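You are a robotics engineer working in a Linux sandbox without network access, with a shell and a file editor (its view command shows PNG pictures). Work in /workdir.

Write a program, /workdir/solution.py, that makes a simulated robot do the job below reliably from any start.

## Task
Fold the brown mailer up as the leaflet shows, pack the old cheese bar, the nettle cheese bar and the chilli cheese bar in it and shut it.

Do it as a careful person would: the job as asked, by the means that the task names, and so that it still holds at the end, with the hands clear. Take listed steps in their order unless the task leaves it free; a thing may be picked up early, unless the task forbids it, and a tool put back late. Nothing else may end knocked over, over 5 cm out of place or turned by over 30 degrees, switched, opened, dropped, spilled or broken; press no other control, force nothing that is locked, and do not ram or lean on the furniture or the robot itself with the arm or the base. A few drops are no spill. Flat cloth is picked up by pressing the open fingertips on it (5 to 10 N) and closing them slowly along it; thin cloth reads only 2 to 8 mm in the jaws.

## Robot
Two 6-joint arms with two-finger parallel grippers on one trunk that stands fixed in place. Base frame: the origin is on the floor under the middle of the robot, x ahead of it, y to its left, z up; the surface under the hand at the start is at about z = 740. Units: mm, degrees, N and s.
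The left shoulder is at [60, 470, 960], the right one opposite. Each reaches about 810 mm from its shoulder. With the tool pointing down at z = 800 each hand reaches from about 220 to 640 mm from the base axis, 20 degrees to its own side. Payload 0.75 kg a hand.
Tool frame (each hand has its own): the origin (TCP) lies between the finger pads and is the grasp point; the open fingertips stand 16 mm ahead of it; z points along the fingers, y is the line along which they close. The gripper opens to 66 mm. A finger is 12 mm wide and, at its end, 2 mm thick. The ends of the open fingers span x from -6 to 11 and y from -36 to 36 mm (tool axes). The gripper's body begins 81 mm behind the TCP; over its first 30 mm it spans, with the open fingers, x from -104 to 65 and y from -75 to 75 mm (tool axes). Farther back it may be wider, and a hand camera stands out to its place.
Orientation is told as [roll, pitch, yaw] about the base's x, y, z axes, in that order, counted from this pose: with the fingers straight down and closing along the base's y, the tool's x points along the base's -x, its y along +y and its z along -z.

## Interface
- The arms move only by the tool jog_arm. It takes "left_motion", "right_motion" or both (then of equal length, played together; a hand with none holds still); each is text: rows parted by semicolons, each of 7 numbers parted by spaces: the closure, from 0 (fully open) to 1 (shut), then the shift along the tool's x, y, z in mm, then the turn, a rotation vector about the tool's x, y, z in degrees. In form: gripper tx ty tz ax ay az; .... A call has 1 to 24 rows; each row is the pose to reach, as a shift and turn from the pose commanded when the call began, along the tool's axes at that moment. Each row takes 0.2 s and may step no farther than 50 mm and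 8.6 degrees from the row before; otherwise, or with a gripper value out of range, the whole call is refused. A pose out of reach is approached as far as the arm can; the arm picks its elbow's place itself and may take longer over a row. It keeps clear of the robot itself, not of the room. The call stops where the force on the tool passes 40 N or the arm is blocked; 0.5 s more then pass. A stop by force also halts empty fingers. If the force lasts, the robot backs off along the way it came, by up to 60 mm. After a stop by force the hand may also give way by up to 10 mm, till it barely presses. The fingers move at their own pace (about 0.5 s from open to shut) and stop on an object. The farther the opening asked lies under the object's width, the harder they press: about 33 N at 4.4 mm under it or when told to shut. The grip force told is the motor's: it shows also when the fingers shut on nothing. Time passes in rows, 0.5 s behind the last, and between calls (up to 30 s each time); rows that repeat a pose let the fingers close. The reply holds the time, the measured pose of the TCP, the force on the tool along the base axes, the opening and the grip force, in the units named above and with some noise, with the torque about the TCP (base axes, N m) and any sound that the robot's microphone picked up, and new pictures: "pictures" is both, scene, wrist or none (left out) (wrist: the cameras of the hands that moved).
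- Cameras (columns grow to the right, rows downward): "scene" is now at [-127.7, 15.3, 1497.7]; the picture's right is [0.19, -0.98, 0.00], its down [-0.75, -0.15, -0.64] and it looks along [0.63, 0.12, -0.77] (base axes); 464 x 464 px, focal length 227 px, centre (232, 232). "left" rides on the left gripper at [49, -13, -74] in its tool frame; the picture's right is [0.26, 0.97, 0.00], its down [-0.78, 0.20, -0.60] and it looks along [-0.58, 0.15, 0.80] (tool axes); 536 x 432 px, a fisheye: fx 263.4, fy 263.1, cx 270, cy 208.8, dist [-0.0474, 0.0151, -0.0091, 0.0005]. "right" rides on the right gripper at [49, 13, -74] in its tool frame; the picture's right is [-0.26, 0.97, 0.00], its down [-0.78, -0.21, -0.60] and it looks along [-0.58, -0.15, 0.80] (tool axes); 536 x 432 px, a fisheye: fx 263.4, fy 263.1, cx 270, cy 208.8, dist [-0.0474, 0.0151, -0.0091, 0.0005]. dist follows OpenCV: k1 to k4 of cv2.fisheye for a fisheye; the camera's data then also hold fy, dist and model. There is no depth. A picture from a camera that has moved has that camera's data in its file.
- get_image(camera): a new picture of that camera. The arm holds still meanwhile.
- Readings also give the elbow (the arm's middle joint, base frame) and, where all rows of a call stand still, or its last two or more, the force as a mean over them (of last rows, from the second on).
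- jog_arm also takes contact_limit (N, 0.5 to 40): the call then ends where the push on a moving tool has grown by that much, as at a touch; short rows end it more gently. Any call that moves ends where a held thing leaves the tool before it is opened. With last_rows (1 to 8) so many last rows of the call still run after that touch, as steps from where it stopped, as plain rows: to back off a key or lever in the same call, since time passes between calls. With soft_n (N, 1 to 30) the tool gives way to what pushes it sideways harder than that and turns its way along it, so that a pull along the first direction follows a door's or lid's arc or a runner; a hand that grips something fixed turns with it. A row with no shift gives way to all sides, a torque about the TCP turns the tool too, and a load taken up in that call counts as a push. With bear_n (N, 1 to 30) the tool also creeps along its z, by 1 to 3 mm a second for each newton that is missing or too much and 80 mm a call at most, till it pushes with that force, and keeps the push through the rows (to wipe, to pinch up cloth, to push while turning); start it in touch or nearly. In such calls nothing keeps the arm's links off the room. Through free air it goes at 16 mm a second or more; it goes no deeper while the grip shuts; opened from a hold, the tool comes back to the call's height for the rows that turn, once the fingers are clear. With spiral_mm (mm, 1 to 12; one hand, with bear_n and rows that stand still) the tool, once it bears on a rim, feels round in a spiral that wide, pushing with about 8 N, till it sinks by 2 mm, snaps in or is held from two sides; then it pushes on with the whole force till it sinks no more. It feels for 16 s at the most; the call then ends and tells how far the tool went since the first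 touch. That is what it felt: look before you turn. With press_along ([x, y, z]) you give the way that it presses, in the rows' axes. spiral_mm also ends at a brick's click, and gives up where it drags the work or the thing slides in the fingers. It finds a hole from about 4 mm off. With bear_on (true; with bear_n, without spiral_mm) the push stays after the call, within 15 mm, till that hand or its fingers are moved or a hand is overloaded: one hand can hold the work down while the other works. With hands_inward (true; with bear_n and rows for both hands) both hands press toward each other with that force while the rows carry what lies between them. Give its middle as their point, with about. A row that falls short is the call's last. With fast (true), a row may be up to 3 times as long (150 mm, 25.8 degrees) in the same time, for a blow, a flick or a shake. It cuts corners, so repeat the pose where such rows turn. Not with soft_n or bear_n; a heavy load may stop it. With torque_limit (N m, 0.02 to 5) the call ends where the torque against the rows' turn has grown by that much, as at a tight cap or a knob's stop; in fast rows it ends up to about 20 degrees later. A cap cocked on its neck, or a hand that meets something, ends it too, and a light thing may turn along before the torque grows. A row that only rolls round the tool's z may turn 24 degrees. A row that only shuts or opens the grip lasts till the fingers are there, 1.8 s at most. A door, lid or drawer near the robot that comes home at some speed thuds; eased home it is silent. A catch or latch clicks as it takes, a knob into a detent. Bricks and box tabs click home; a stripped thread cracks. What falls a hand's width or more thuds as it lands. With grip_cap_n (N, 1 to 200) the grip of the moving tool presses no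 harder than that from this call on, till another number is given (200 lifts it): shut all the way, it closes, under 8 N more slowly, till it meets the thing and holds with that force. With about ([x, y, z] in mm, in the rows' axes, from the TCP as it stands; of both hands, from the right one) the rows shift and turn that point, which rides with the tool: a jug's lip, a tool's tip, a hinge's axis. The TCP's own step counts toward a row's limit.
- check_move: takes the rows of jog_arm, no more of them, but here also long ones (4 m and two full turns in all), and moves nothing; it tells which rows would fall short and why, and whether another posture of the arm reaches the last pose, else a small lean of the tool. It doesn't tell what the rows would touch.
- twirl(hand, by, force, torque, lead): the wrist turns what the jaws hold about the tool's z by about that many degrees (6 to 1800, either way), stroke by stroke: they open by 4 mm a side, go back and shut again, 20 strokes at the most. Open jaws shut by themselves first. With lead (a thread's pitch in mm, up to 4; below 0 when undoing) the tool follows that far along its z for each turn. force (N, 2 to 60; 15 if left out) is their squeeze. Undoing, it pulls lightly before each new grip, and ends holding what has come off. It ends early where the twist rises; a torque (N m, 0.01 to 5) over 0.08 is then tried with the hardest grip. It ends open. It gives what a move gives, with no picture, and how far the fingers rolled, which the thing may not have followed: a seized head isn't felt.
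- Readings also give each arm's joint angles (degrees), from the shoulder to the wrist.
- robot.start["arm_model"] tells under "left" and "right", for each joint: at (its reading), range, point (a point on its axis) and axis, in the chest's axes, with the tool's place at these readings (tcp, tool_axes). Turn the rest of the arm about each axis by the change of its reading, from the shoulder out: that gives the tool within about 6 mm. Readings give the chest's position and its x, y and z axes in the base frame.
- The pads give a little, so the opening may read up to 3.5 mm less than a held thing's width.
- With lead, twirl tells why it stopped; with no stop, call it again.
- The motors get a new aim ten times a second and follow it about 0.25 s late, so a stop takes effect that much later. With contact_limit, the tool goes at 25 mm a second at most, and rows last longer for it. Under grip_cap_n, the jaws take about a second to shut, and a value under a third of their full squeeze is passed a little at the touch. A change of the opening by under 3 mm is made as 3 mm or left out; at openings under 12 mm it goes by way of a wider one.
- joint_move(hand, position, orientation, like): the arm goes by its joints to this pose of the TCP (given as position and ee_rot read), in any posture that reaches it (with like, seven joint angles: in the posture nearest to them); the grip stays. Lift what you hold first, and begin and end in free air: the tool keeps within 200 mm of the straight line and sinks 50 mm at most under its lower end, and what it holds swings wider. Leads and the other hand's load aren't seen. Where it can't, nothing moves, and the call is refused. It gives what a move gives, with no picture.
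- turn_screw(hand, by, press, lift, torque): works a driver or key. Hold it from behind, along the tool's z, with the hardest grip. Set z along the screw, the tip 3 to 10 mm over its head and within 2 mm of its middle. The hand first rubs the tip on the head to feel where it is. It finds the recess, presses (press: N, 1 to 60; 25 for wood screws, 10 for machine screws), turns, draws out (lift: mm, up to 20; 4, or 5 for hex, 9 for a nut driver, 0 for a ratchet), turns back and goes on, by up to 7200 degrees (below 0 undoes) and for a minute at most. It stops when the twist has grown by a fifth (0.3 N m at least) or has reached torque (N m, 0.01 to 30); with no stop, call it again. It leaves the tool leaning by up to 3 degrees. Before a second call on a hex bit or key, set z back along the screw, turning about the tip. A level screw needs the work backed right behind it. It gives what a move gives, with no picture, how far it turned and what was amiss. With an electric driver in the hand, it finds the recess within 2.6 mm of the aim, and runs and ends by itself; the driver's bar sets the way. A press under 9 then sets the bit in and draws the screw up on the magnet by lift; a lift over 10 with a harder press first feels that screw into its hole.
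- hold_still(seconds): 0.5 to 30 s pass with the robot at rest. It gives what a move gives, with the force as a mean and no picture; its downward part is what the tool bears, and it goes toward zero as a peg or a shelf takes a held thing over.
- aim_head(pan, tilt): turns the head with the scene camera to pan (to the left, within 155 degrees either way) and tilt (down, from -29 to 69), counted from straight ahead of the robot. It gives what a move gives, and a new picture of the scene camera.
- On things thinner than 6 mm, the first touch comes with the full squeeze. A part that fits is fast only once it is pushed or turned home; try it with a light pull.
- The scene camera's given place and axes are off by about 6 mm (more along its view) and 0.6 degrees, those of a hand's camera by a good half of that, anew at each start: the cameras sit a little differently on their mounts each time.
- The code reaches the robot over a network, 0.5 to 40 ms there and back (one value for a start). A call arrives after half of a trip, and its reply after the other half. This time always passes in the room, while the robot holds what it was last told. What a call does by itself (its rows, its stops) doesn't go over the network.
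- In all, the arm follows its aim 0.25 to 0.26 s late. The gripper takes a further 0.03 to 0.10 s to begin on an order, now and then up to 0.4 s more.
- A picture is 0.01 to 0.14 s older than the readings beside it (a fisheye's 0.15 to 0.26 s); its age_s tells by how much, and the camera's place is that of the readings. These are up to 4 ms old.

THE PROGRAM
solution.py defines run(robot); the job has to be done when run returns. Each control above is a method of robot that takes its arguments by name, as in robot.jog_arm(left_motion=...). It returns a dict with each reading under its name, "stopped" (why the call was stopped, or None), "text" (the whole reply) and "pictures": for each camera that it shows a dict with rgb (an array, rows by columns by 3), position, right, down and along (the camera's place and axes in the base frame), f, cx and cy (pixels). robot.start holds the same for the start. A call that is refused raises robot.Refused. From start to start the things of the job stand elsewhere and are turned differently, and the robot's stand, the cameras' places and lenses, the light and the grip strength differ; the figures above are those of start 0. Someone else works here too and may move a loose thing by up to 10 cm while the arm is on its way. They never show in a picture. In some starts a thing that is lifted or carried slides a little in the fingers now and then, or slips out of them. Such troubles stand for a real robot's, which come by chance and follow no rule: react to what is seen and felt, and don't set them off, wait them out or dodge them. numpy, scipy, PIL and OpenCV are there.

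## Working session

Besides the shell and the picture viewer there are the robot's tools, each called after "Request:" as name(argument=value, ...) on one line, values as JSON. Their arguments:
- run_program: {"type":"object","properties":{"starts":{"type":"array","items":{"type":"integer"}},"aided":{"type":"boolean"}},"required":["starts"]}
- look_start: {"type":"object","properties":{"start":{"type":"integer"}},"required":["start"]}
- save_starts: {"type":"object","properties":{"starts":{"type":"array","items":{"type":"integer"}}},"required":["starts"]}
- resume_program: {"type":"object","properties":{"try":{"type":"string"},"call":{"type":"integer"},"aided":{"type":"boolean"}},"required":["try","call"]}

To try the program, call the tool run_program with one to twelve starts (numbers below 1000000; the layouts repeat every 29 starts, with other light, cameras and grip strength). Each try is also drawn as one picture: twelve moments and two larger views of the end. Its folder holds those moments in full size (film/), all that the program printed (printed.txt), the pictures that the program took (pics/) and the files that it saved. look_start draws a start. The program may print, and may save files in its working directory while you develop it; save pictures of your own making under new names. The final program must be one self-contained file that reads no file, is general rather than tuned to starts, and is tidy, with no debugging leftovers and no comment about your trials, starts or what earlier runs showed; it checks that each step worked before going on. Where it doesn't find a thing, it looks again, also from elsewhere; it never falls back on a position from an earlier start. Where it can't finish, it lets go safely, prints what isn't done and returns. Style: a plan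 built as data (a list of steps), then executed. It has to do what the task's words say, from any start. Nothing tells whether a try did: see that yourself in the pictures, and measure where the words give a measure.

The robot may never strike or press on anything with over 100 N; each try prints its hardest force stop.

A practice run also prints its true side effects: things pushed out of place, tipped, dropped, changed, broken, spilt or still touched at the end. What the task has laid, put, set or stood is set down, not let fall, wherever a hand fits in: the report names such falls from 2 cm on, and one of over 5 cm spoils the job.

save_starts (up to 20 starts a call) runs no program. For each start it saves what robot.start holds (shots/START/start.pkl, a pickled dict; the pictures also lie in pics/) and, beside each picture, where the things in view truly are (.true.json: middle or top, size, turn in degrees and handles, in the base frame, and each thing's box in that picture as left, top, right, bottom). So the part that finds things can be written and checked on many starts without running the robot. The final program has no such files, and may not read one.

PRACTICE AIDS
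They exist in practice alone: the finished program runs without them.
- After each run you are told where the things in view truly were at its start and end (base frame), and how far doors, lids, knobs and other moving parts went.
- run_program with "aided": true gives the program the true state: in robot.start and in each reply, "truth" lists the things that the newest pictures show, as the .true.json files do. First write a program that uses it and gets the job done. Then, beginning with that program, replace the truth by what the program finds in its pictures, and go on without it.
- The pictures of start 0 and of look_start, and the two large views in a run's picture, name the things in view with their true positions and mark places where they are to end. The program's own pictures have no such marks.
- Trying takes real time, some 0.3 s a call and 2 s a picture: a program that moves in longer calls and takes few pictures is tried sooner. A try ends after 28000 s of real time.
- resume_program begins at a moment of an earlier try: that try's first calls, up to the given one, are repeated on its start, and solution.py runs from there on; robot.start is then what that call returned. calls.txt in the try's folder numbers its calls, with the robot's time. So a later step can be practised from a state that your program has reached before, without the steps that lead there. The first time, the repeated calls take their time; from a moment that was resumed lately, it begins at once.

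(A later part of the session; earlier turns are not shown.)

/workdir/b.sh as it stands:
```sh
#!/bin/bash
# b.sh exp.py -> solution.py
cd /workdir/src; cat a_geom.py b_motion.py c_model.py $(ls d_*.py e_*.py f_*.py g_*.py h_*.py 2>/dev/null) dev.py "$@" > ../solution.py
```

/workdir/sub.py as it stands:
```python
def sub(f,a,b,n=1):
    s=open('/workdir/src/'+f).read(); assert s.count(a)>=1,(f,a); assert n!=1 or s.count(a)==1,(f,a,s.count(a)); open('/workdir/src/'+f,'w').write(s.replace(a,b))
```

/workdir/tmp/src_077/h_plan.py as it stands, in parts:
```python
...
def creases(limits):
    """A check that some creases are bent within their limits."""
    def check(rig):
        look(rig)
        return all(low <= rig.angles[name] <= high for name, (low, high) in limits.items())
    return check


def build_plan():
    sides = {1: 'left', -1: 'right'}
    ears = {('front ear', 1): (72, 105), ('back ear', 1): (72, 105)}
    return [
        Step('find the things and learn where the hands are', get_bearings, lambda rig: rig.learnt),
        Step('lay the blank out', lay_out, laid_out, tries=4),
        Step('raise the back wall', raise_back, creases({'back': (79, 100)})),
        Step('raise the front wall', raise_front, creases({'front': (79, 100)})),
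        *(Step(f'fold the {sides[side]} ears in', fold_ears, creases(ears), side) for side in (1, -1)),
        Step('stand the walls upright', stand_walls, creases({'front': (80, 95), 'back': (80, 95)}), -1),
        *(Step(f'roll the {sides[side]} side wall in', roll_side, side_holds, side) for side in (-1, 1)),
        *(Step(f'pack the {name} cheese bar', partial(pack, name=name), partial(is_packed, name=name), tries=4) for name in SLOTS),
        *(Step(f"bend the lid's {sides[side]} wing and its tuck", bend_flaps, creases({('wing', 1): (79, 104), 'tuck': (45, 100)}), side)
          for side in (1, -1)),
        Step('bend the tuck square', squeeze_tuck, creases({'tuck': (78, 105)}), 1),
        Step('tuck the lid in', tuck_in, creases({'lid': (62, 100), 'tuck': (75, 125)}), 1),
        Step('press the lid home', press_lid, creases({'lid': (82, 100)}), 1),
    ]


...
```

```bash
cd /workdir && cat src/e_fold.py; cat res.py; cat vt.py; cat dry2.py
```

```text
# ---------------------------------------------------------------- folding

BENCH = vec(380, 10, 0)     # where the box is made up


def ready(rig, hand, turn, then=(), x=-30):
    """Turn a hand the way it is needed, out on its own side where there is room for that."""
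    rig.jump(hand, Way(at=(x, 270 if hand is rig.near else -270, 120), turn=turn, finger=0), then)


def hold_floor(rig, near=(), x=-8, y=-42, turn=leaning(-110, 19, 180), gap=0, force=24):
    """Press the floor panel on the table with the far hand, while the near one goes through some way points."""
    spot = vec(x, y, CARD)
    ready(rig, rig.far, rot(0, 0, -25) @ turn)
    rig.move(near, [Way(at=spot + (-12, -30, 90), turn=turn, gap=gap, speed=150), Way(at=spot + (0, 0, 9), speed=120), Way(at=spot, speed=25)])
    rig.press(rig.far, force)
    say(rig, 'hold', rig.far)


def let_floor_go():
    return [Way(push=(0, 0, 0)), Way(by=(0, -4, 15)), Way(by=(-12, -26, 75), speed=150),
            Way(at=(-30, -270, 120), turn=leaning(-110, 16, 155), speed=150)]


def pinch_up(rig, flap, crease, toward, yaw, length, angle, grip=13, back=0):
    """Bend a flat flap up a little: one finger presses by its crease, the other takes its edge along."""
    def edge_height():
        return on(flap, rig.angles, *vec(*crease) + length * vec(cos(toward), sin(toward)), 0)[2]

    if edge_height() > 10:
        return
    spot = vec(*crease, CARD) - 3.5 * vec(cos(toward), sin(toward), 0)
    finger = -1 if cos(yaw + 90 - toward) > 0 else 1
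    level, tipped = (leaning(toward, lean) @ DOWN @ leaning(180, back, yaw) for lean in (2, -angle))
    ready(rig, rig.near, level, [Way(at=spot, turn=tipped, finger=finger)])
    rig.move([Way(at=spot + (0, 0, 75), finger=finger, gap=OPEN, speed=150)])
    for _ in range(3):
        rig.move([Way(at=spot + (0, 0, 25), turn=level, speed=120), Way(at=spot + (0, 0, 6)), Way(at=spot, speed=20)])
        rig.press(rig.near, 11 + grip)
        rig.move([Way(gap=length + 1, grip=length - 9), Way()], grip_cap_n=grip)
        say(rig, 'pinch')
        rig.move([Way(turn=tipped, time=angle / 9)])
        held = rig.opening(rig.near) > length - 7
        if held:
            rig.wait(4)
        say(rig, 'lifted')
        rig.move([Way(), Way(push=(0, 0, -6), time=0.4)], grip_cap_n=2)
        rig.move([Way(gap=OPEN, time=0.4), Way(push=(0, 0, 0), time=0.4), Way(by=(0, 0, 25))], grip_cap_n=200)
        if held:
            break
    rig.expect({flap: angle / 2})
    rig.move([Way(by=(0, 40, 70), speed=150)])
    look(rig)
    if edge_height() < 5:
        raise Trouble('a flap would not come up')


def ear_grip(wall, ear, slant):
    """Tool axes with the pads flat on the left back ear and the fingers slanting toward its lower edge."""
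    turn = folded({'back': wall, ('back ear', 1): ear})['back ear', 1][0]
    return turn @ aimed(vec(-sin(slant), -cos(slant), 0), vec(-cos(slant), sin(slant), 0))


def on_ear(wall, ear, z=CARD / 2):
    return on(('back ear', 1), {'back': wall, ('back ear', 1): ear}, 87, 126, z)


def slide_route(start, goal):
    """The places that the blank passes through; it is drawn away from the leaflet before it is turned."""
    corner = vec(min(start[0], goal[0]), *start[1:])
    steps = 2 + int(abs(goal[2] - start[2]) / 12)
    return [start] + [corner] * bool(start[0] - corner[0] > 15) + list(np.linspace(corner, goal, steps)[1:])


def slide(rig, goal):
    """Drag the flat blank over the table with a fingertip on each back ear."""
    route, ways = slide_route(rig.scene.place, goal), {}
    rig.use((0, 0, 0), 1)
    for side, hand in rig.hands.items():
        spots = [placed(vec(85, side * 120, CARD), place) - rig.origin for place in route]
        ways[side] = [Way(at=spots[0] + (0, 0, 8), gap=0, time=0.8), Way(at=spots[0], time=0.4), Way(push=(0, 0, -13), time=0.4)]
        for here, there, shift in zip(route, route[1:], np.diff(spots, axis=0)):
            ways[side] += [Way(push=8 * shift / max(np.linalg.norm(shift), 10) + (0, 0, -13), time=0.4),
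                           Way(by=shift, speed=500, time=0.6 + np.abs((there - here) * (1, 1, 2)).max() / 40)]
        ways[side] += [Way(time=0.4), Way(push=(0, 0, 0), time=0.6), Way(by=(0, side * 30, 70), gap=OPEN, time=0.6)]
        rig.jump(hand, Way(at=spots[0] + (0, side * 20, 70), turn=leaning(side * 115, 25, side * 30), finger=0), ways[side])
    rig.move(ways[1], ways[-1])
    rig.scene.place = goal
    say(rig, 'slid')


def raise_back(rig):
    """Grip the back ear and swing the back wall up with it; once the lid is off the table, move the blank farther out."""
    def roll(wall, ear, press, **more):
        return Way(at=on_ear(wall, ear), turn=ear_grip(wall, ear, slant), finger=0, push=(0, 0, -press), **more)

    slant, goal, holding = 40, BENCH * (1, rig.side, 1), leaning(-90, 30, 90)
    clamp = [Way(gap=CARD, grip=0, time=1.2), Way()]
    over = [roll(100, -5, 0), roll(120, -7, 2), roll(135, -13, 5), roll(149, -22, 10)]
    if rig.angles['back'] < 25:
        pinch_up(rig, ('back ear', 1), (87, EAR_Y), 90, 0, 55, 34, grip=8)
        up = [roll(25, 36, 0), roll(50, 12, 2), roll(72, -12, 3), roll(76, -5, 2)]
        grip = [Way(at=(96, 168, 12)), Way(at=(96, 162, 3), speed=40), Way(at=(94, 114, 3), speed=50),
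                Way(at=on_ear(0, 48, -0.5), turn=ear_grip(0, 48, slant))]
        start = Way(at=(96, 175, 60), turn=ear_grip(0, 40, 0), finger=1)
    else:
        up = [roll(76, -5, 2)]
        grip = [Way(gap=46, time=0.6), Way(), roll(rig.angles['back'], rig.angles['back ear', 1], 0)]
        start = Way(at=grip[-1].at - 60 * grip[-1].turn[:, 2], turn=grip[-1].turn, finger=0)
    rig.jump(rig.near, start, grip + up + [roll(149, -22, 0, place=goal)])
    hold_floor(rig, grip[:2], -20, 0, holding, 36, 18)
    rig.expect({'back': 84, ('back ear', 1): 5})
    rig.move(grip[2:] + clamp)
    say(rig, 'clamped')
    if not 0.5 < rig.opening(rig.near) < 8:
        raise Trouble('the fingers missed the ear')
    rig.move(up)
    say(rig, 'up')
    shift = rig.axes.T @ vec(*goal[:2] - rig.origin[:2], 0)
    rig.move([Way(time=0.6), roll(76, -5, 2, place=goal, time=2.4), Way(time=0.6)],
             [Way(push=9 * shift / max(np.linalg.norm(shift), 15) + (0, 0, -11), time=0.6),
              Way(at=(-20, 0, CARD), turn=holding, place=goal, time=2.4), Way(push=(0, 0, -10), time=0.6)])
    rig.scene.place = goal
    rig.use(goal, rig.side)
    say(rig, 'moved')
    rig.move(far=let_floor_go())
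    rig.move(over)
    rig.wait(9)
    say(rig, 'dwell')
    rig.move([roll(130, -10, 0), roll(110, 0, 0), roll(93, 5, 0)])
    rig.move([Way(gap=30, time=1.0), Way(by=-60 * ear_grip(90, 0, slant)[:, 2]), Way(by=(0, 40, 50))])
    say(rig, 'off')


def raise_front(rig):
    """Hook a finger under the front wall and sweep it up, well past upright since it springs back."""
    def hook(wall, force=0, off=0):
        turn = rot(-min(25, wall / 3), 0, 0) @ leaning(180, 12, 90)
        edge = on('front', {'front': wall}, -119, 35, -off) + np.interp(wall, (45, 74), (16, 11)) * turn[:, 2]
        face = on('front', {'front': wall}, -WALL_X - 49, 35, -off)
        return Way(at=edge if wall < 75 else face, turn=turn, finger=1, gap=np.interp(wall, (75, 120), (OPEN, 45)),
                   push=force * vec(sin(wall), 0, cos(wall)) + (np.interp(wall, (12, 20, 45, 70), (0, 5, 5, 0)), 0, 0), speed=40)

    pinch_up(rig, 'front', (-WALL_X, 35), 180, 90, 60, 27)
    angle = rig.angles['front']
    start = hook(angle)
    under = start.at if angle > 25 else vec(start.at[0], 35, 1)
    sweep = [hook(wall, wall / 24) for wall in (20, 30, 45, 60, 74, 90, 105, 120, 135, 146) if wall > angle + 3]
    rig.jump(rig.near, Way(at=under + (-12, 0, 55), turn=start.turn, finger=1), sweep)
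    hold_floor(rig, [Way(at=under + (-12, 0, 25)), Way(at=under + (-9, 0, 0), speed=40)], 28, -36, leaning(-149, 22, 180))
    rig.expect({'front': 85, ('front ear', 1): -11, ('front ear', -1): -11})
    rig.move([Way(at=under, speed=25)] + sweep)
    say(rig, 'over')
    rig.wait(9)
    rig.move([hook(wall, (wall - 85) / 12) for wall in (130, 115, 100, 85)] + [hook(85, 0, 10)])
    rig.move([Way(by=(-10, 20, 60)), Way(by=(0, 120, 30), speed=150)], let_floor_go())
    say(rig, 'off')


EAR_POKES = {'back': ((98, 114), (48, 51), (91, 120), (26, 26), (43, 43)),
             'front': ((86, 70), (33, 31), (76, 76), (28, 28), (39, 39))}


def fold_ear(rig, wall, over):
    """Push an ear round with the shut fingers."""
    def poke(angle, force=0):
        toward, lean, yaw, out, along = (np.interp(angle, (30, 150), pair) for pair in EAR_POKES[wall])
        angles = {**rig.angles, ear: angle}
        spot = on(ear, angles, (WALL_X + out) * (1 if wall == 'back' else -1), EAR_Y + along, -3)
        return Way(at=spot, turn=leaning(toward, lean, yaw), finger=0, gap=0, speed=60, push=force * folded(angles)[ear][0][:, 2])

    ear = wall + ' ear', 1
    start = poke(min(rig.angles[ear], 70) - 24)
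    sweep = [poke(angle, angle / 70) for angle in np.linspace(0, over, 9) if angle > min(rig.angles[ear], 70) - 10]
    ready(rig, rig.near, start.turn, sweep, x=start.at[0])
    rig.expect({ear: 86})
    rig.move([Way(at=start.at + (0, 40, 30), gap=0, speed=150), start] + sweep)
    say(rig, 'over')
    rig.wait(8)
    rig.move([poke(angle) for angle in (130, 110, 90, 72)] + [Way(by=(0, 80, 75), speed=120)])
    say(rig, 'off')


def fold_ears(rig):
    """Fold the near ears in; the flank of the holding finger keeps the front wall from tipping inward."""
    hold_floor(rig, x=-26)
    for wall, over in (('back', 146), ('front', 142)):
        if rig.angles[wall + ' ear', 1] < 72:
            fold_ear(rig, wall, over)
    rig.move(far=let_floor_go())


def stand_walls(rig):
    """Push the front and back walls upright from outside, since folding the ears leaves them leaning."""
    front = [Way(at=(-92, 135, 75), finger=0, gap=0, speed=150), Way(at=(-92, 78, 47), speed=120), Way(at=(-70, 78, 47), speed=50),
             Way(time=0.6), Way(at=(-82, 78, 47), speed=20), Way(at=(-90, 140, 85), speed=150)]
    back = [Way(at=(-20, 190, 100), speed=150), Way(at=(115, 170, 90), turn=leaning(85, 50, 90), speed=150),
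            Way(at=(115, 114, 80), speed=120), Way(at=(57, 114, 84), speed=50), Way(time=0.6), Way(at=(85, 114, 82), speed=25),
            Way(at=(85, 190, 110), speed=150)]
    ready(rig, rig.near, leaning(85, 46, 90), front + back)
    hold_floor(rig)
    rig.expect({'front': 85, 'back': 85})
    rig.move(front)
    say(rig, 'front')
    rig.move(back)
    say(rig, 'back')
    rig.move(far=let_floor_go())


def side_angles(outer, top, inner):
    return {('outer', 1): outer, ('top', 1): top, ('inner', 1): inner}


def roll_side(rig):
    """Stand a side's outer wall up, and roll its inner wall over the ears and down."""
    x = -25

    def hook(angles, lean, yaw, overlap, force, gap=0):
        slope = max(sum(angles), 100 - lean)
        edge = on(('inner', 1), side_angles(*angles), np.interp(yaw, (0, 90), (x, -12)), 227.6, 0)
        return Way(at=edge - overlap * vec(0, cos(slope), sin(slope)) + (2 + yaw / 30) * vec(0, cos(lean), -sin(lean)),
                   turn=leaning(90, lean, yaw), finger=-1, gap=gap, push=(0, -force, 0), speed=50)

    def straddle(lean, y, z, press, clear=-0.5):
        skew, back = np.interp(lean, (0, 12, 22, 32, 50), (0, 15, 24, 24, 6)), np.interp(lean, (0, 12, 22, 32), (17, 21, 16, 0))
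        turn = leaning(90, lean) @ rot(0, 0, -skew) @ rot(0, -back, 0)
        gap = (OUTER_Y + CARD / 2 + clear + 5 * abs(turn[1, 0]) - y) / turn[1, 1]
        return Way(at=(x, y, z), turn=turn, finger=-1, gap=gap, push=(0, -1.5, -press), speed=40, time=0.6)

    pinch_up(rig, ('inner', 1), (-8, INNER_Y), 90, 180, 58.5, 30, back=5)
    start = hook((0, 0, 13), 40, 90, 5, 0)
    curl = [hook((5, 3, 20), 40, 90, 16, 3), hook((12, 11, 30), 40, 90, 19, 3), hook((28, 10, 27), 42, 90, 22, 2),
            hook((48, 9, 26), 46, 60, 26, 2), hook((68, 8, 24), 50, 20, 32, 2), hook((84, 7, 22), 52, 0, 40, 2, 30)]
    bend = [straddle(52, 91, 78, 3, 4), straddle(52, 86, 70, 6), straddle(52, 84, 59, 7), straddle(52, 83, 53, 7)]
    down = [straddle(40, 78, 42, 4), straddle(25, 74, 30, 3), straddle(10, 72, 20, 2), straddle(-3, 73, 19, 1)]
    rig.jump(rig.near, Way(at=start.at + (0, 40, 70), turn=start.turn, finger=0), curl + bend + down)
    hold_floor(rig, [Way(at=start.at + (0, 14, 20), gap=0), Way(at=(*start.at[:2] + (0, 10), 2), speed=40)])
    rig.expect(side_angles(90, 88, 92))
    rig.sounds.clear()
    rig.move([Way(at=(*start.at[:2] - (0, 2), 2), speed=25)])
    rig.move(curl + bend)
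    say(rig, 'bent', keep=True)
    rig.wait(3)
    rig.move(far=let_floor_go())
    rig.move(down)
    seat_tabs(rig)


def seat_tabs(rig):
    """With the fingers astride a rolled wall: squeeze its tabs over their slots, let them in and press them home."""
    astride, ridge = leaning(90, -3) @ rot(0, -17, 0), vec(-24, 97, 63)
    for _ in range(3):
        rig.move([Way(at=(-25, 100.3, 21), turn=astride, finger=0, gap=9, grip=0, push=(0, 0, 0), time=1.4), Way()], grip_cap_n=200)
        foot(rig, 'shut')
        if not 5 < rig.opening(rig.near) < 14:
            raise Trouble('the fingers do not hold a rolled wall')
        rig.move([Way(time=0.6), Way(at=(-23, 100.3, 12), push=(0, 0, -3), time=1.2), Way(time=0.6)], grip_cap_n=3)
        foot(rig, 'light')
        rig.move([Way(gap=30, push=(0, 0, 0), time=0.6), Way(time=0.4), Way(by=(-17, 0, 75))], grip_cap_n=200)
        foot(rig, 'open')
        rig.jump(rig.near, Way(at=ridge + (0, 10, 30), turn=leaning(90, 4, 90)))
        rig.move([Way(at=ridge + (0, 0, 12), gap=0, time=0.8), Way(at=ridge, speed=25)])
        rig.press(rig.near, 25)
        say(rig, 'ridge', keep=True)
        rig.move([Way(time=0.4), Way(push=(0, 0, 0), time=0.5), Way(by=(0, 0, 25))])
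        foot(rig, 'pressed')
        if any('click' in sound for sound in rig.sounds):
            rig.fix({('top', 1): 87, ('inner', 1): 92, ('front ear', 1): 90, ('back ear', 1): 90})
            return rig.move([Way(by=(0, 120, 40), speed=150)])
        rig.jump(rig.near, Way(at=(-42, 100, 90), turn=astride))
        rig.move([Way(gap=30, time=0.6), Way(at=(-25, 100.3, 21))])
    raise Trouble('the tabs did not click into their slots')


def side_holds(rig):
    """Whether the tabs have clicked and the side wall stands by itself."""
    look(rig)
    holds = rig.flap(('inner', 1)) in rig.scene.fixed and abs(rig.angles['outer', 1] - 90) < 9
    if holds:
        rig.fix({('outer', 1): 89.5, 'front': 89, 'back': 89.5})
    return holds
"""res.py RUN_startN stateNo [nsteps]: build a solution that resumes the plan at a saved step; prints the call number"""
import sys,pickle,base64,subprocess
run,n=sys.argv[1],int(sys.argv[2]); cnt=int(sys.argv[3]) if len(sys.argv)>3 else 99
k=pickle.load(open(f'runs/{run}/state{n:02d}.pkl','rb'))
calls=[l.split() for l in open(f'runs/{run}/calls.txt')]; call=[c[0] for c in calls if c[0].isdigit() and float(c[1])<=k['time']+.06][-1]
name=sys.argv[4] if len(sys.argv)>4 else k['step']
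open('src/x_res.py','w').write(f'''
import base64
def restore(robot):
    k=pickle.loads(base64.b64decode({base64.b64encode(pickle.dumps(k))!r}))
    rig=Rig(robot,Scene(**k['scene'])); rig.head,rig.lead,rig.learnt=k['head'],k['lead'],True; SEEN['off']=k['off']
    for s,h in rig.hands.items():
        h.errors,h.mount,h.q,h.command,h.slack,a=k['hands'][s]; h.aim=Aim(**a)
    return rig
def run(robot):
    rig,plan=restore(robot),build_plan(); i=[s.name for s in plan].index({name!r}); plan=plan[i:i+{cnt}]
    while plan and carry_out(rig,plan[0]): plan.pop(0)
    print('not done: '+plan[0].name if plan else 'done')
''')
subprocess.run(['./b.sh','x_res.py']+sys.argv[5:]); print(run,k['step'],'call',call)
"""vision test helpers"""
import pickle, json, time, sys
exec(''.join(open('/workdir/src/'+f).read() for f in ('a_geom.py','b_motion.py','c_model.py','d_vision.py')))
import os
for _f in ('d_world.py',):
    if os.path.exists('/workdir/src/'+_f): exec(open('/workdir/src/'+_f).read())
LOGGING=False; exec(open('/workdir/src/dev.py').read())
np.set_printoptions(precision=2,suppress=True,linewidth=200)
def overlay(fit,scale=1):
    out=[]; turns,shifts,cams=fit.poses(fit.values)
    for v,c in zip(fit.views,cams):
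        im=np.clip(v.rgb[:,:,::-1]*150,0,255).astype(np.uint8); im[v.clear==0]//=2; im=cv2.resize(im,None,fx=scale,fy=scale,interpolation=cv2.INTER_CUBIC)
        p,pt,px,n,b=fit.edges(v,turns,shifts,c)
        for u,bb in zip(px,b): cv2.circle(im,tuple((((u+.5)*scale-.5)*8).astype(int)),5,(0,0,255) if np.isinf(bb) else (255,0,0),-1,cv2.LINE_AA,3)
        if v.warp is not None: im=im[::-1,::-1]
        c_=np.zeros((int(464*scale),int(536*scale),3),np.uint8); c_[:im.shape[0],:im.shape[1]]=im; out.append(c_)
    return out
def sheet(ims,cols,path='/workdir/tmp/a.png',scale=1):
    ims=list(ims)
    while len(ims)%cols: ims.append(ims[0]*0)
    im=np.vstack([np.hstack(ims[i:i+cols]) for i in range(0,len(ims),cols)]); cv2.imwrite(path,cv2.resize(im,None,fx=scale,fy=scale,interpolation=cv2.INTER_AREA))
def shot(s):
    r=pickle.load(open(f'/workdir/shots/{s}/start.pkl','rb')); T={}
    for cam in ('scene','left','right'):
        t=json.load(open(f'/workdir/shots/{s}/pics/000_{cam}.true.json')); T.update({x['name']:x for x in (t['things'] if isinstance(t,dict) else t)})
    return r,T
def kept(run,tag=''):
    import glob
    return [pickle.load(open(f,'rb')) for f in sorted(glob.glob(f'/workdir/runs/{run}*/keep*{tag}*.pkl'))]
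def hands_of(k=None):
    r=shot(0)[0]; H=[Hand(n,r) for n in ('left','right')]
    if k:
        for h in H: h.errors,h.mount=k['cal'][h.name]
    return H

def views_of(k): return [hand_view(h,p) for h,p in zip(hands_of(k)*2,k['data'][0])]
def scene_of(k): return Scene(k['place'],dict(k['angles']),dict(k['before']))
"""dry run of the whole plan on saved layouts, vision replaced by truth: python3 dry2.py [starts]"""
import sys, pickle, json, time, numpy as np, io, contextlib
G={'DRY':1}; exec(open('solution.py').read(),G); globals().update({k:v for k,v in G.items() if not k.startswith('__')})
def shot(s):
    r=pickle.load(open(f'/workdir/shots/{s}/start.pkl','rb')); T={}
    for cam in ('scene','left','right'):
        t=json.load(open(f'/workdir/shots/{s}/pics/000_{cam}.true.json')); T.update({x['name']:x for x in (t['things'] if isinstance(t,dict) else t)})
    return r,T
LOW=[]
class Fake:
    class Refused(Exception): pass
    def __init__(s,start):
        s.start,s.T=shot(start); s.t=0; s.start['fake']=True; s.q={n:np.array(s.start[n+'_joint angles']) for n in ('left','right')}; s.rig=None; s.worst={}; s.step=''; s.calls=0; s.log=[]
    def reply(s):
        s.calls+=1; r={'stopped':None,'time_s':s.t,'pictures':{},'fake':True,'heard':'click'}
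        for n,sd_ in (('left',1),('right',-1)):
            p,R=chain(sd_,s.q[n])[:2]; r.update({n+'_position':p.tolist(),n+'_ee_rot':Rotation.from_matrix(R@DOWN).as_euler('xyz',degrees=True).tolist(),n+'_joint angles':s.q[n].tolist(),n+'_opening':s.rig.hands[sd_].aim.gap,n+'_wrist_force':[0,0,0],n+'_finger_force':0})
        return r
    def note(s,k,v,lim):
        if v<lim: s.worst[s.step,k]=min(s.worst.get((s.step,k),99),v)
    def check(s,h,tcp,tool,gap,jump):
        sc=s.rig.scene; o=s.rig.hands[-h.side].aim; far=np.array([[0,0,0.]])
        t=clearance(tcp,tool,gap,far)
        for k,P,lim in [('leaf',sc.leaflet,10),('base',BASE_POINTS,6)]+[(n,placed(BAR_POINTS,b),3) for n,b in sc.bars.items() if np.linalg.norm(tcp[:2]-b[:2])>25]+([('box',sc.mailer_points(),5),('hand',outline_points(o.tcp,o.tool),15)] if jump else []):
            c=clearance(tcp,tool,gap,P,bool(h.load) and jump)
            if c<t: s.note(k+'J'*jump,c,lim)
        s.note('table',t,4); LOW.append((s.step,sc.place,s.rig.lead,tcp,tool,gap))
    def joint_move(s,hand,position,orientation,like):
        h=s.rig.hands[1 if hand=='left' else -1]; q0=s.q[hand]; q1=np.array(like)
        for t in np.linspace(0,1,5)[1:]: s.check(h,*h.true_pose(q0+(q1-q0)*t),h.aim.gap,True)
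        s.t+=.8+np.abs(q1-q0).max()/60; s.q[hand]=q1; return s.reply()
    def jog_arm(s,**k):
        for n in ('left','right'):
            if n+'_motion' in k:
                rows=np.array([[float(x) for x in r.split()] for r in k[n+'_motion'].split(';')]); d=np.diff(np.vstack([np.zeros(7),rows]),axis=0)
                st=[np.linalg.norm(rotvec(rot(*a[4:]).T@rot(*b[4:]))) for a,b in zip(np.vstack([np.zeros(7),rows]),rows)]
                s.note('STEP',50-np.linalg.norm(d[:,1:4],axis=1).max(),0); s.note('TURN',8.6-max(st),0)
                s.q[n]=s.rig.hands[1 if n=='left' else -1].q
        s.t+=len(rows)*.2+.5; return s.reply()
    def hold_still(s,seconds): s.t+=seconds; return s.reply()
_init=Rig.__init__; _follow=Hand.follow
def init(self,robot,scene): _init(self,robot,scene); robot.rig=self
def follow(h,aim):
    r=_follow(h,aim); fake.n=getattr(fake,'n',0)+1
    if fake.n%3==0: fake.check(h,aim.tcp,aim.tool,aim.gap,False); fake.note('reach',603-Rig.stretch(h,aim),0); fake.note('limit',room(h.q),2)
    return r
Rig.__init__=init; Hand.follow=follow
def survey_(rig):
    for side in (1,-1): park(rig,side)
    sc=rig.scene
    if sc.place is None:
        T=fake.T; m=T['brown mailer']; sc.place=vec(*m['centre'][:2],m['yaw']+90); sc.bars={n:vec(*T[n+' cheese bar']['centre'][:2],T[n+' cheese bar']['yaw']) for n in BAR_COLOURS}
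        sc.leaflet=find_leaflet(View(fake.start['pictures']['scene'])); sc.table=np.array([(x,y,740.) for x in range(250,700,6) for y in range(-450,490,6)])
def look_(rig):
    side=rig.side; side_views(rig); rig.scene.before={}; rig.use(rig.scene.place,side); return [None]
def learn(rig): rig.learnt=True
def mark_(rig,step): fake.step=step.name[:22]; fake.log.append('%s@%.0f'%(step.name[:12],fake.t))
G.update(survey=survey_,find_things=survey_,look=look_,learn_arms=learn,snapshots=lambda rig,*h:[None]*len(h),hand_view=lambda h,p:None,find_bar=lambda v,n,mid,size,base=0:(1,vec(*mid)),say=lambda *a,**k:None,foot=lambda *a:None,mark=mark_)
for st in map(int,sys.argv[1:] or range(29)):
    fake=Fake(st); t=time.time(); out=io.StringIO()
    with contextlib.redirect_stdout(out): G['run'](fake)
    L=[l.strip() for l in out.getvalue().split('\n') if l and not l.startswith('    in box') and 'None' not in l]
    print(st,'lead',fake.rig.lead,'t%.0f c%d cpu%.0f'%(fake.t,fake.calls,time.time()-t),' | '.join(L)[:400],'\n     ',' '.join('%s/%s:%.0f'%(a[:14],b,v) for (a,b),v in fake.worst.items()),flush=True)
pickle.dump(LOW,open('tmp/low.pkl','wb'))
```

```bash
cd /workdir && python3 - <<'E'
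from sub import sub
sub('h_plan.py',"creases({'lid': (62, 100), 'tuck': (75, 125)})","creases({'lid': (62, 100), 'tuck': (75, 180)})")
E
./b.sh && nproc && (for g in "0 1 2 3 4 5 6" "7 8 9 10 11 12 13" "14 15 16 17 18 19 20" "21 22 23 24 25 26 27 28"; do python3 dry2.py $g > "tmp/dry_${g%% *}.txt" 2>&1 & done; wait; cat tmp/dry_0.txt tmp/dry_7.txt tmp/dry_14.txt tmp/dry_21.txt | cut -c1-330)
```

```text
2
0 lead 1 t1005 c541 cpu14 moved nettle [460.  440.  -33.7] | moved chilli [ 520.  -200.    -2.6] | done 
      
1 lead 1 t987 c529 cpu12 moved nettle [520.  360.  -41.9] | done 
      
2 lead 1 t1018 c551 cpu15 moved old [460.  440.  -33.7] | moved chilli [ 520.  -220.    -4.3] | done 
      
3 lead -1 t1054 c572 cpu18 moved old [520.  200.  -57.4] | moved nettle [440.  440.  -33.9] | moved chilli [ 480.  -380.    40.6] | done 
      
4 lead -1 t1015 c547 cpu15 moved old [440.  440.  -33.9] | moved chilli [ 480.  -380.    40.6] | done 
      
5 lead 1 t1051 c571 cpu17 moved old [500.  380.  -40.2] | moved nettle [580. 440. -33.] | moved chilli [ 480.  -380.   -19.4] | done 
      
6 lead 1 t993 c531 cpu11 moved old [480.  380.  -40.6] | done 
      
7 lead 1 t1033 c558 cpu14 moved old [560. 320. -45.] | moved chilli [ 480.  -380.   -19.4] | done 
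      
8 lead 1 t1003 c540 cpu14 moved old [540.  320.  -45.5] | moved chilli [ 480.  -380.   -19.4] | done 
      
9 lead -1 t1035 c561 cpu16 moved old [480.  380.  -40.6] | moved chilli [ 480.  -380.    40.6] | done 
      
10 lead -1 t1052 c571 cpu19 moved old [440.  440.  -33.9] | moved nettle [520. 340. -44.] | moved chilli [ 480.  -380.    40.6] | done 
      
11 lead -1 t958 c510 cpu9 done 
      
12 lead -1 t1017 c550 cpu15 moved old [520.  200.  -57.4] | moved nettle [440.  440.  -33.9] | done 
      
13 lead 1 t990 c530 cpu13 moved old [540.  320.  -45.5] | done 
      
14 lead 1 t1022 c550 cpu14 moved old [460.  440.   26.3] | moved chilli [ 500.  -360.    42.4] | done 
      
15 lead -1 t1023 c552 cpu16 moved old [440.  440.  -33.9] | moved chilli [ 480.  -380.    40.6] | done 
      
16 lead 1 t1050 c568 cpu18 moved old [460.  440.  -33.7] | moved nettle [540.  320.  -45.5] | moved chilli [ 520.  -220.    55.7] | done 
      
17 lead -1 t1031 c556 cpu14 moved old [440.  440.  -33.9] | moved chilli [ 480.  -380.    40.6] | done 
      
18 lead -1 t1015 c546 cpu15 moved nettle [480.  380.  -40.6] | moved chilli [ 480.  -400.   -21.7] | done 
      
19 lead 1 t1052 c569 cpu22 moved old [460.  440.  -33.7] | moved chilli [ 480.  -400.   -21.7] | moved nettle [480.  200.  -59.4] | done 
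      
20 lead -1 t1025 c552 cpu9 moved nettle [480.  380.  -40.6] | moved chilli [ 480.  -380.    40.6] | done 
      
21 lead -1 t1016 c548 cpu14 moved old [440.  440.  -33.9] | moved chilli [ 480.  -380.    40.6] | done 
      
22 lead 1 t960 c511 cpu11 done 
      
23 lead -1 t995 c534 cpu12 moved chilli [ 480.  -380.    40.6] | done 
      
24 lead -1 t1048 c570 cpu19 moved old [440.  440.  -33.9] | moved nettle [520. 340. -44.] | moved chilli [ 480.  -400.   -21.7] | done 
      
25 lead -1 t1053 c572 cpu18 moved old [520.  220.  -55.7] | moved nettle [440.  440.  -33.9] | moved chilli [ 480.  -400.   -21.7] | done 
      
26 lead 1 t1021 c551 cpu14 moved old [540.  320.  -45.5] | moved chilli [ 480.  -380.   -19.4] | done 
      
27 lead -1 t1013 c546 cpu15 moved nettle [440.  440.  -33.9] | moved chilli [ 480.  -380.    40.6] | done 
      
28 lead -1 t989 c529 cpu6 moved chilli [ 540.  -320.    45.5] | done 
      
```

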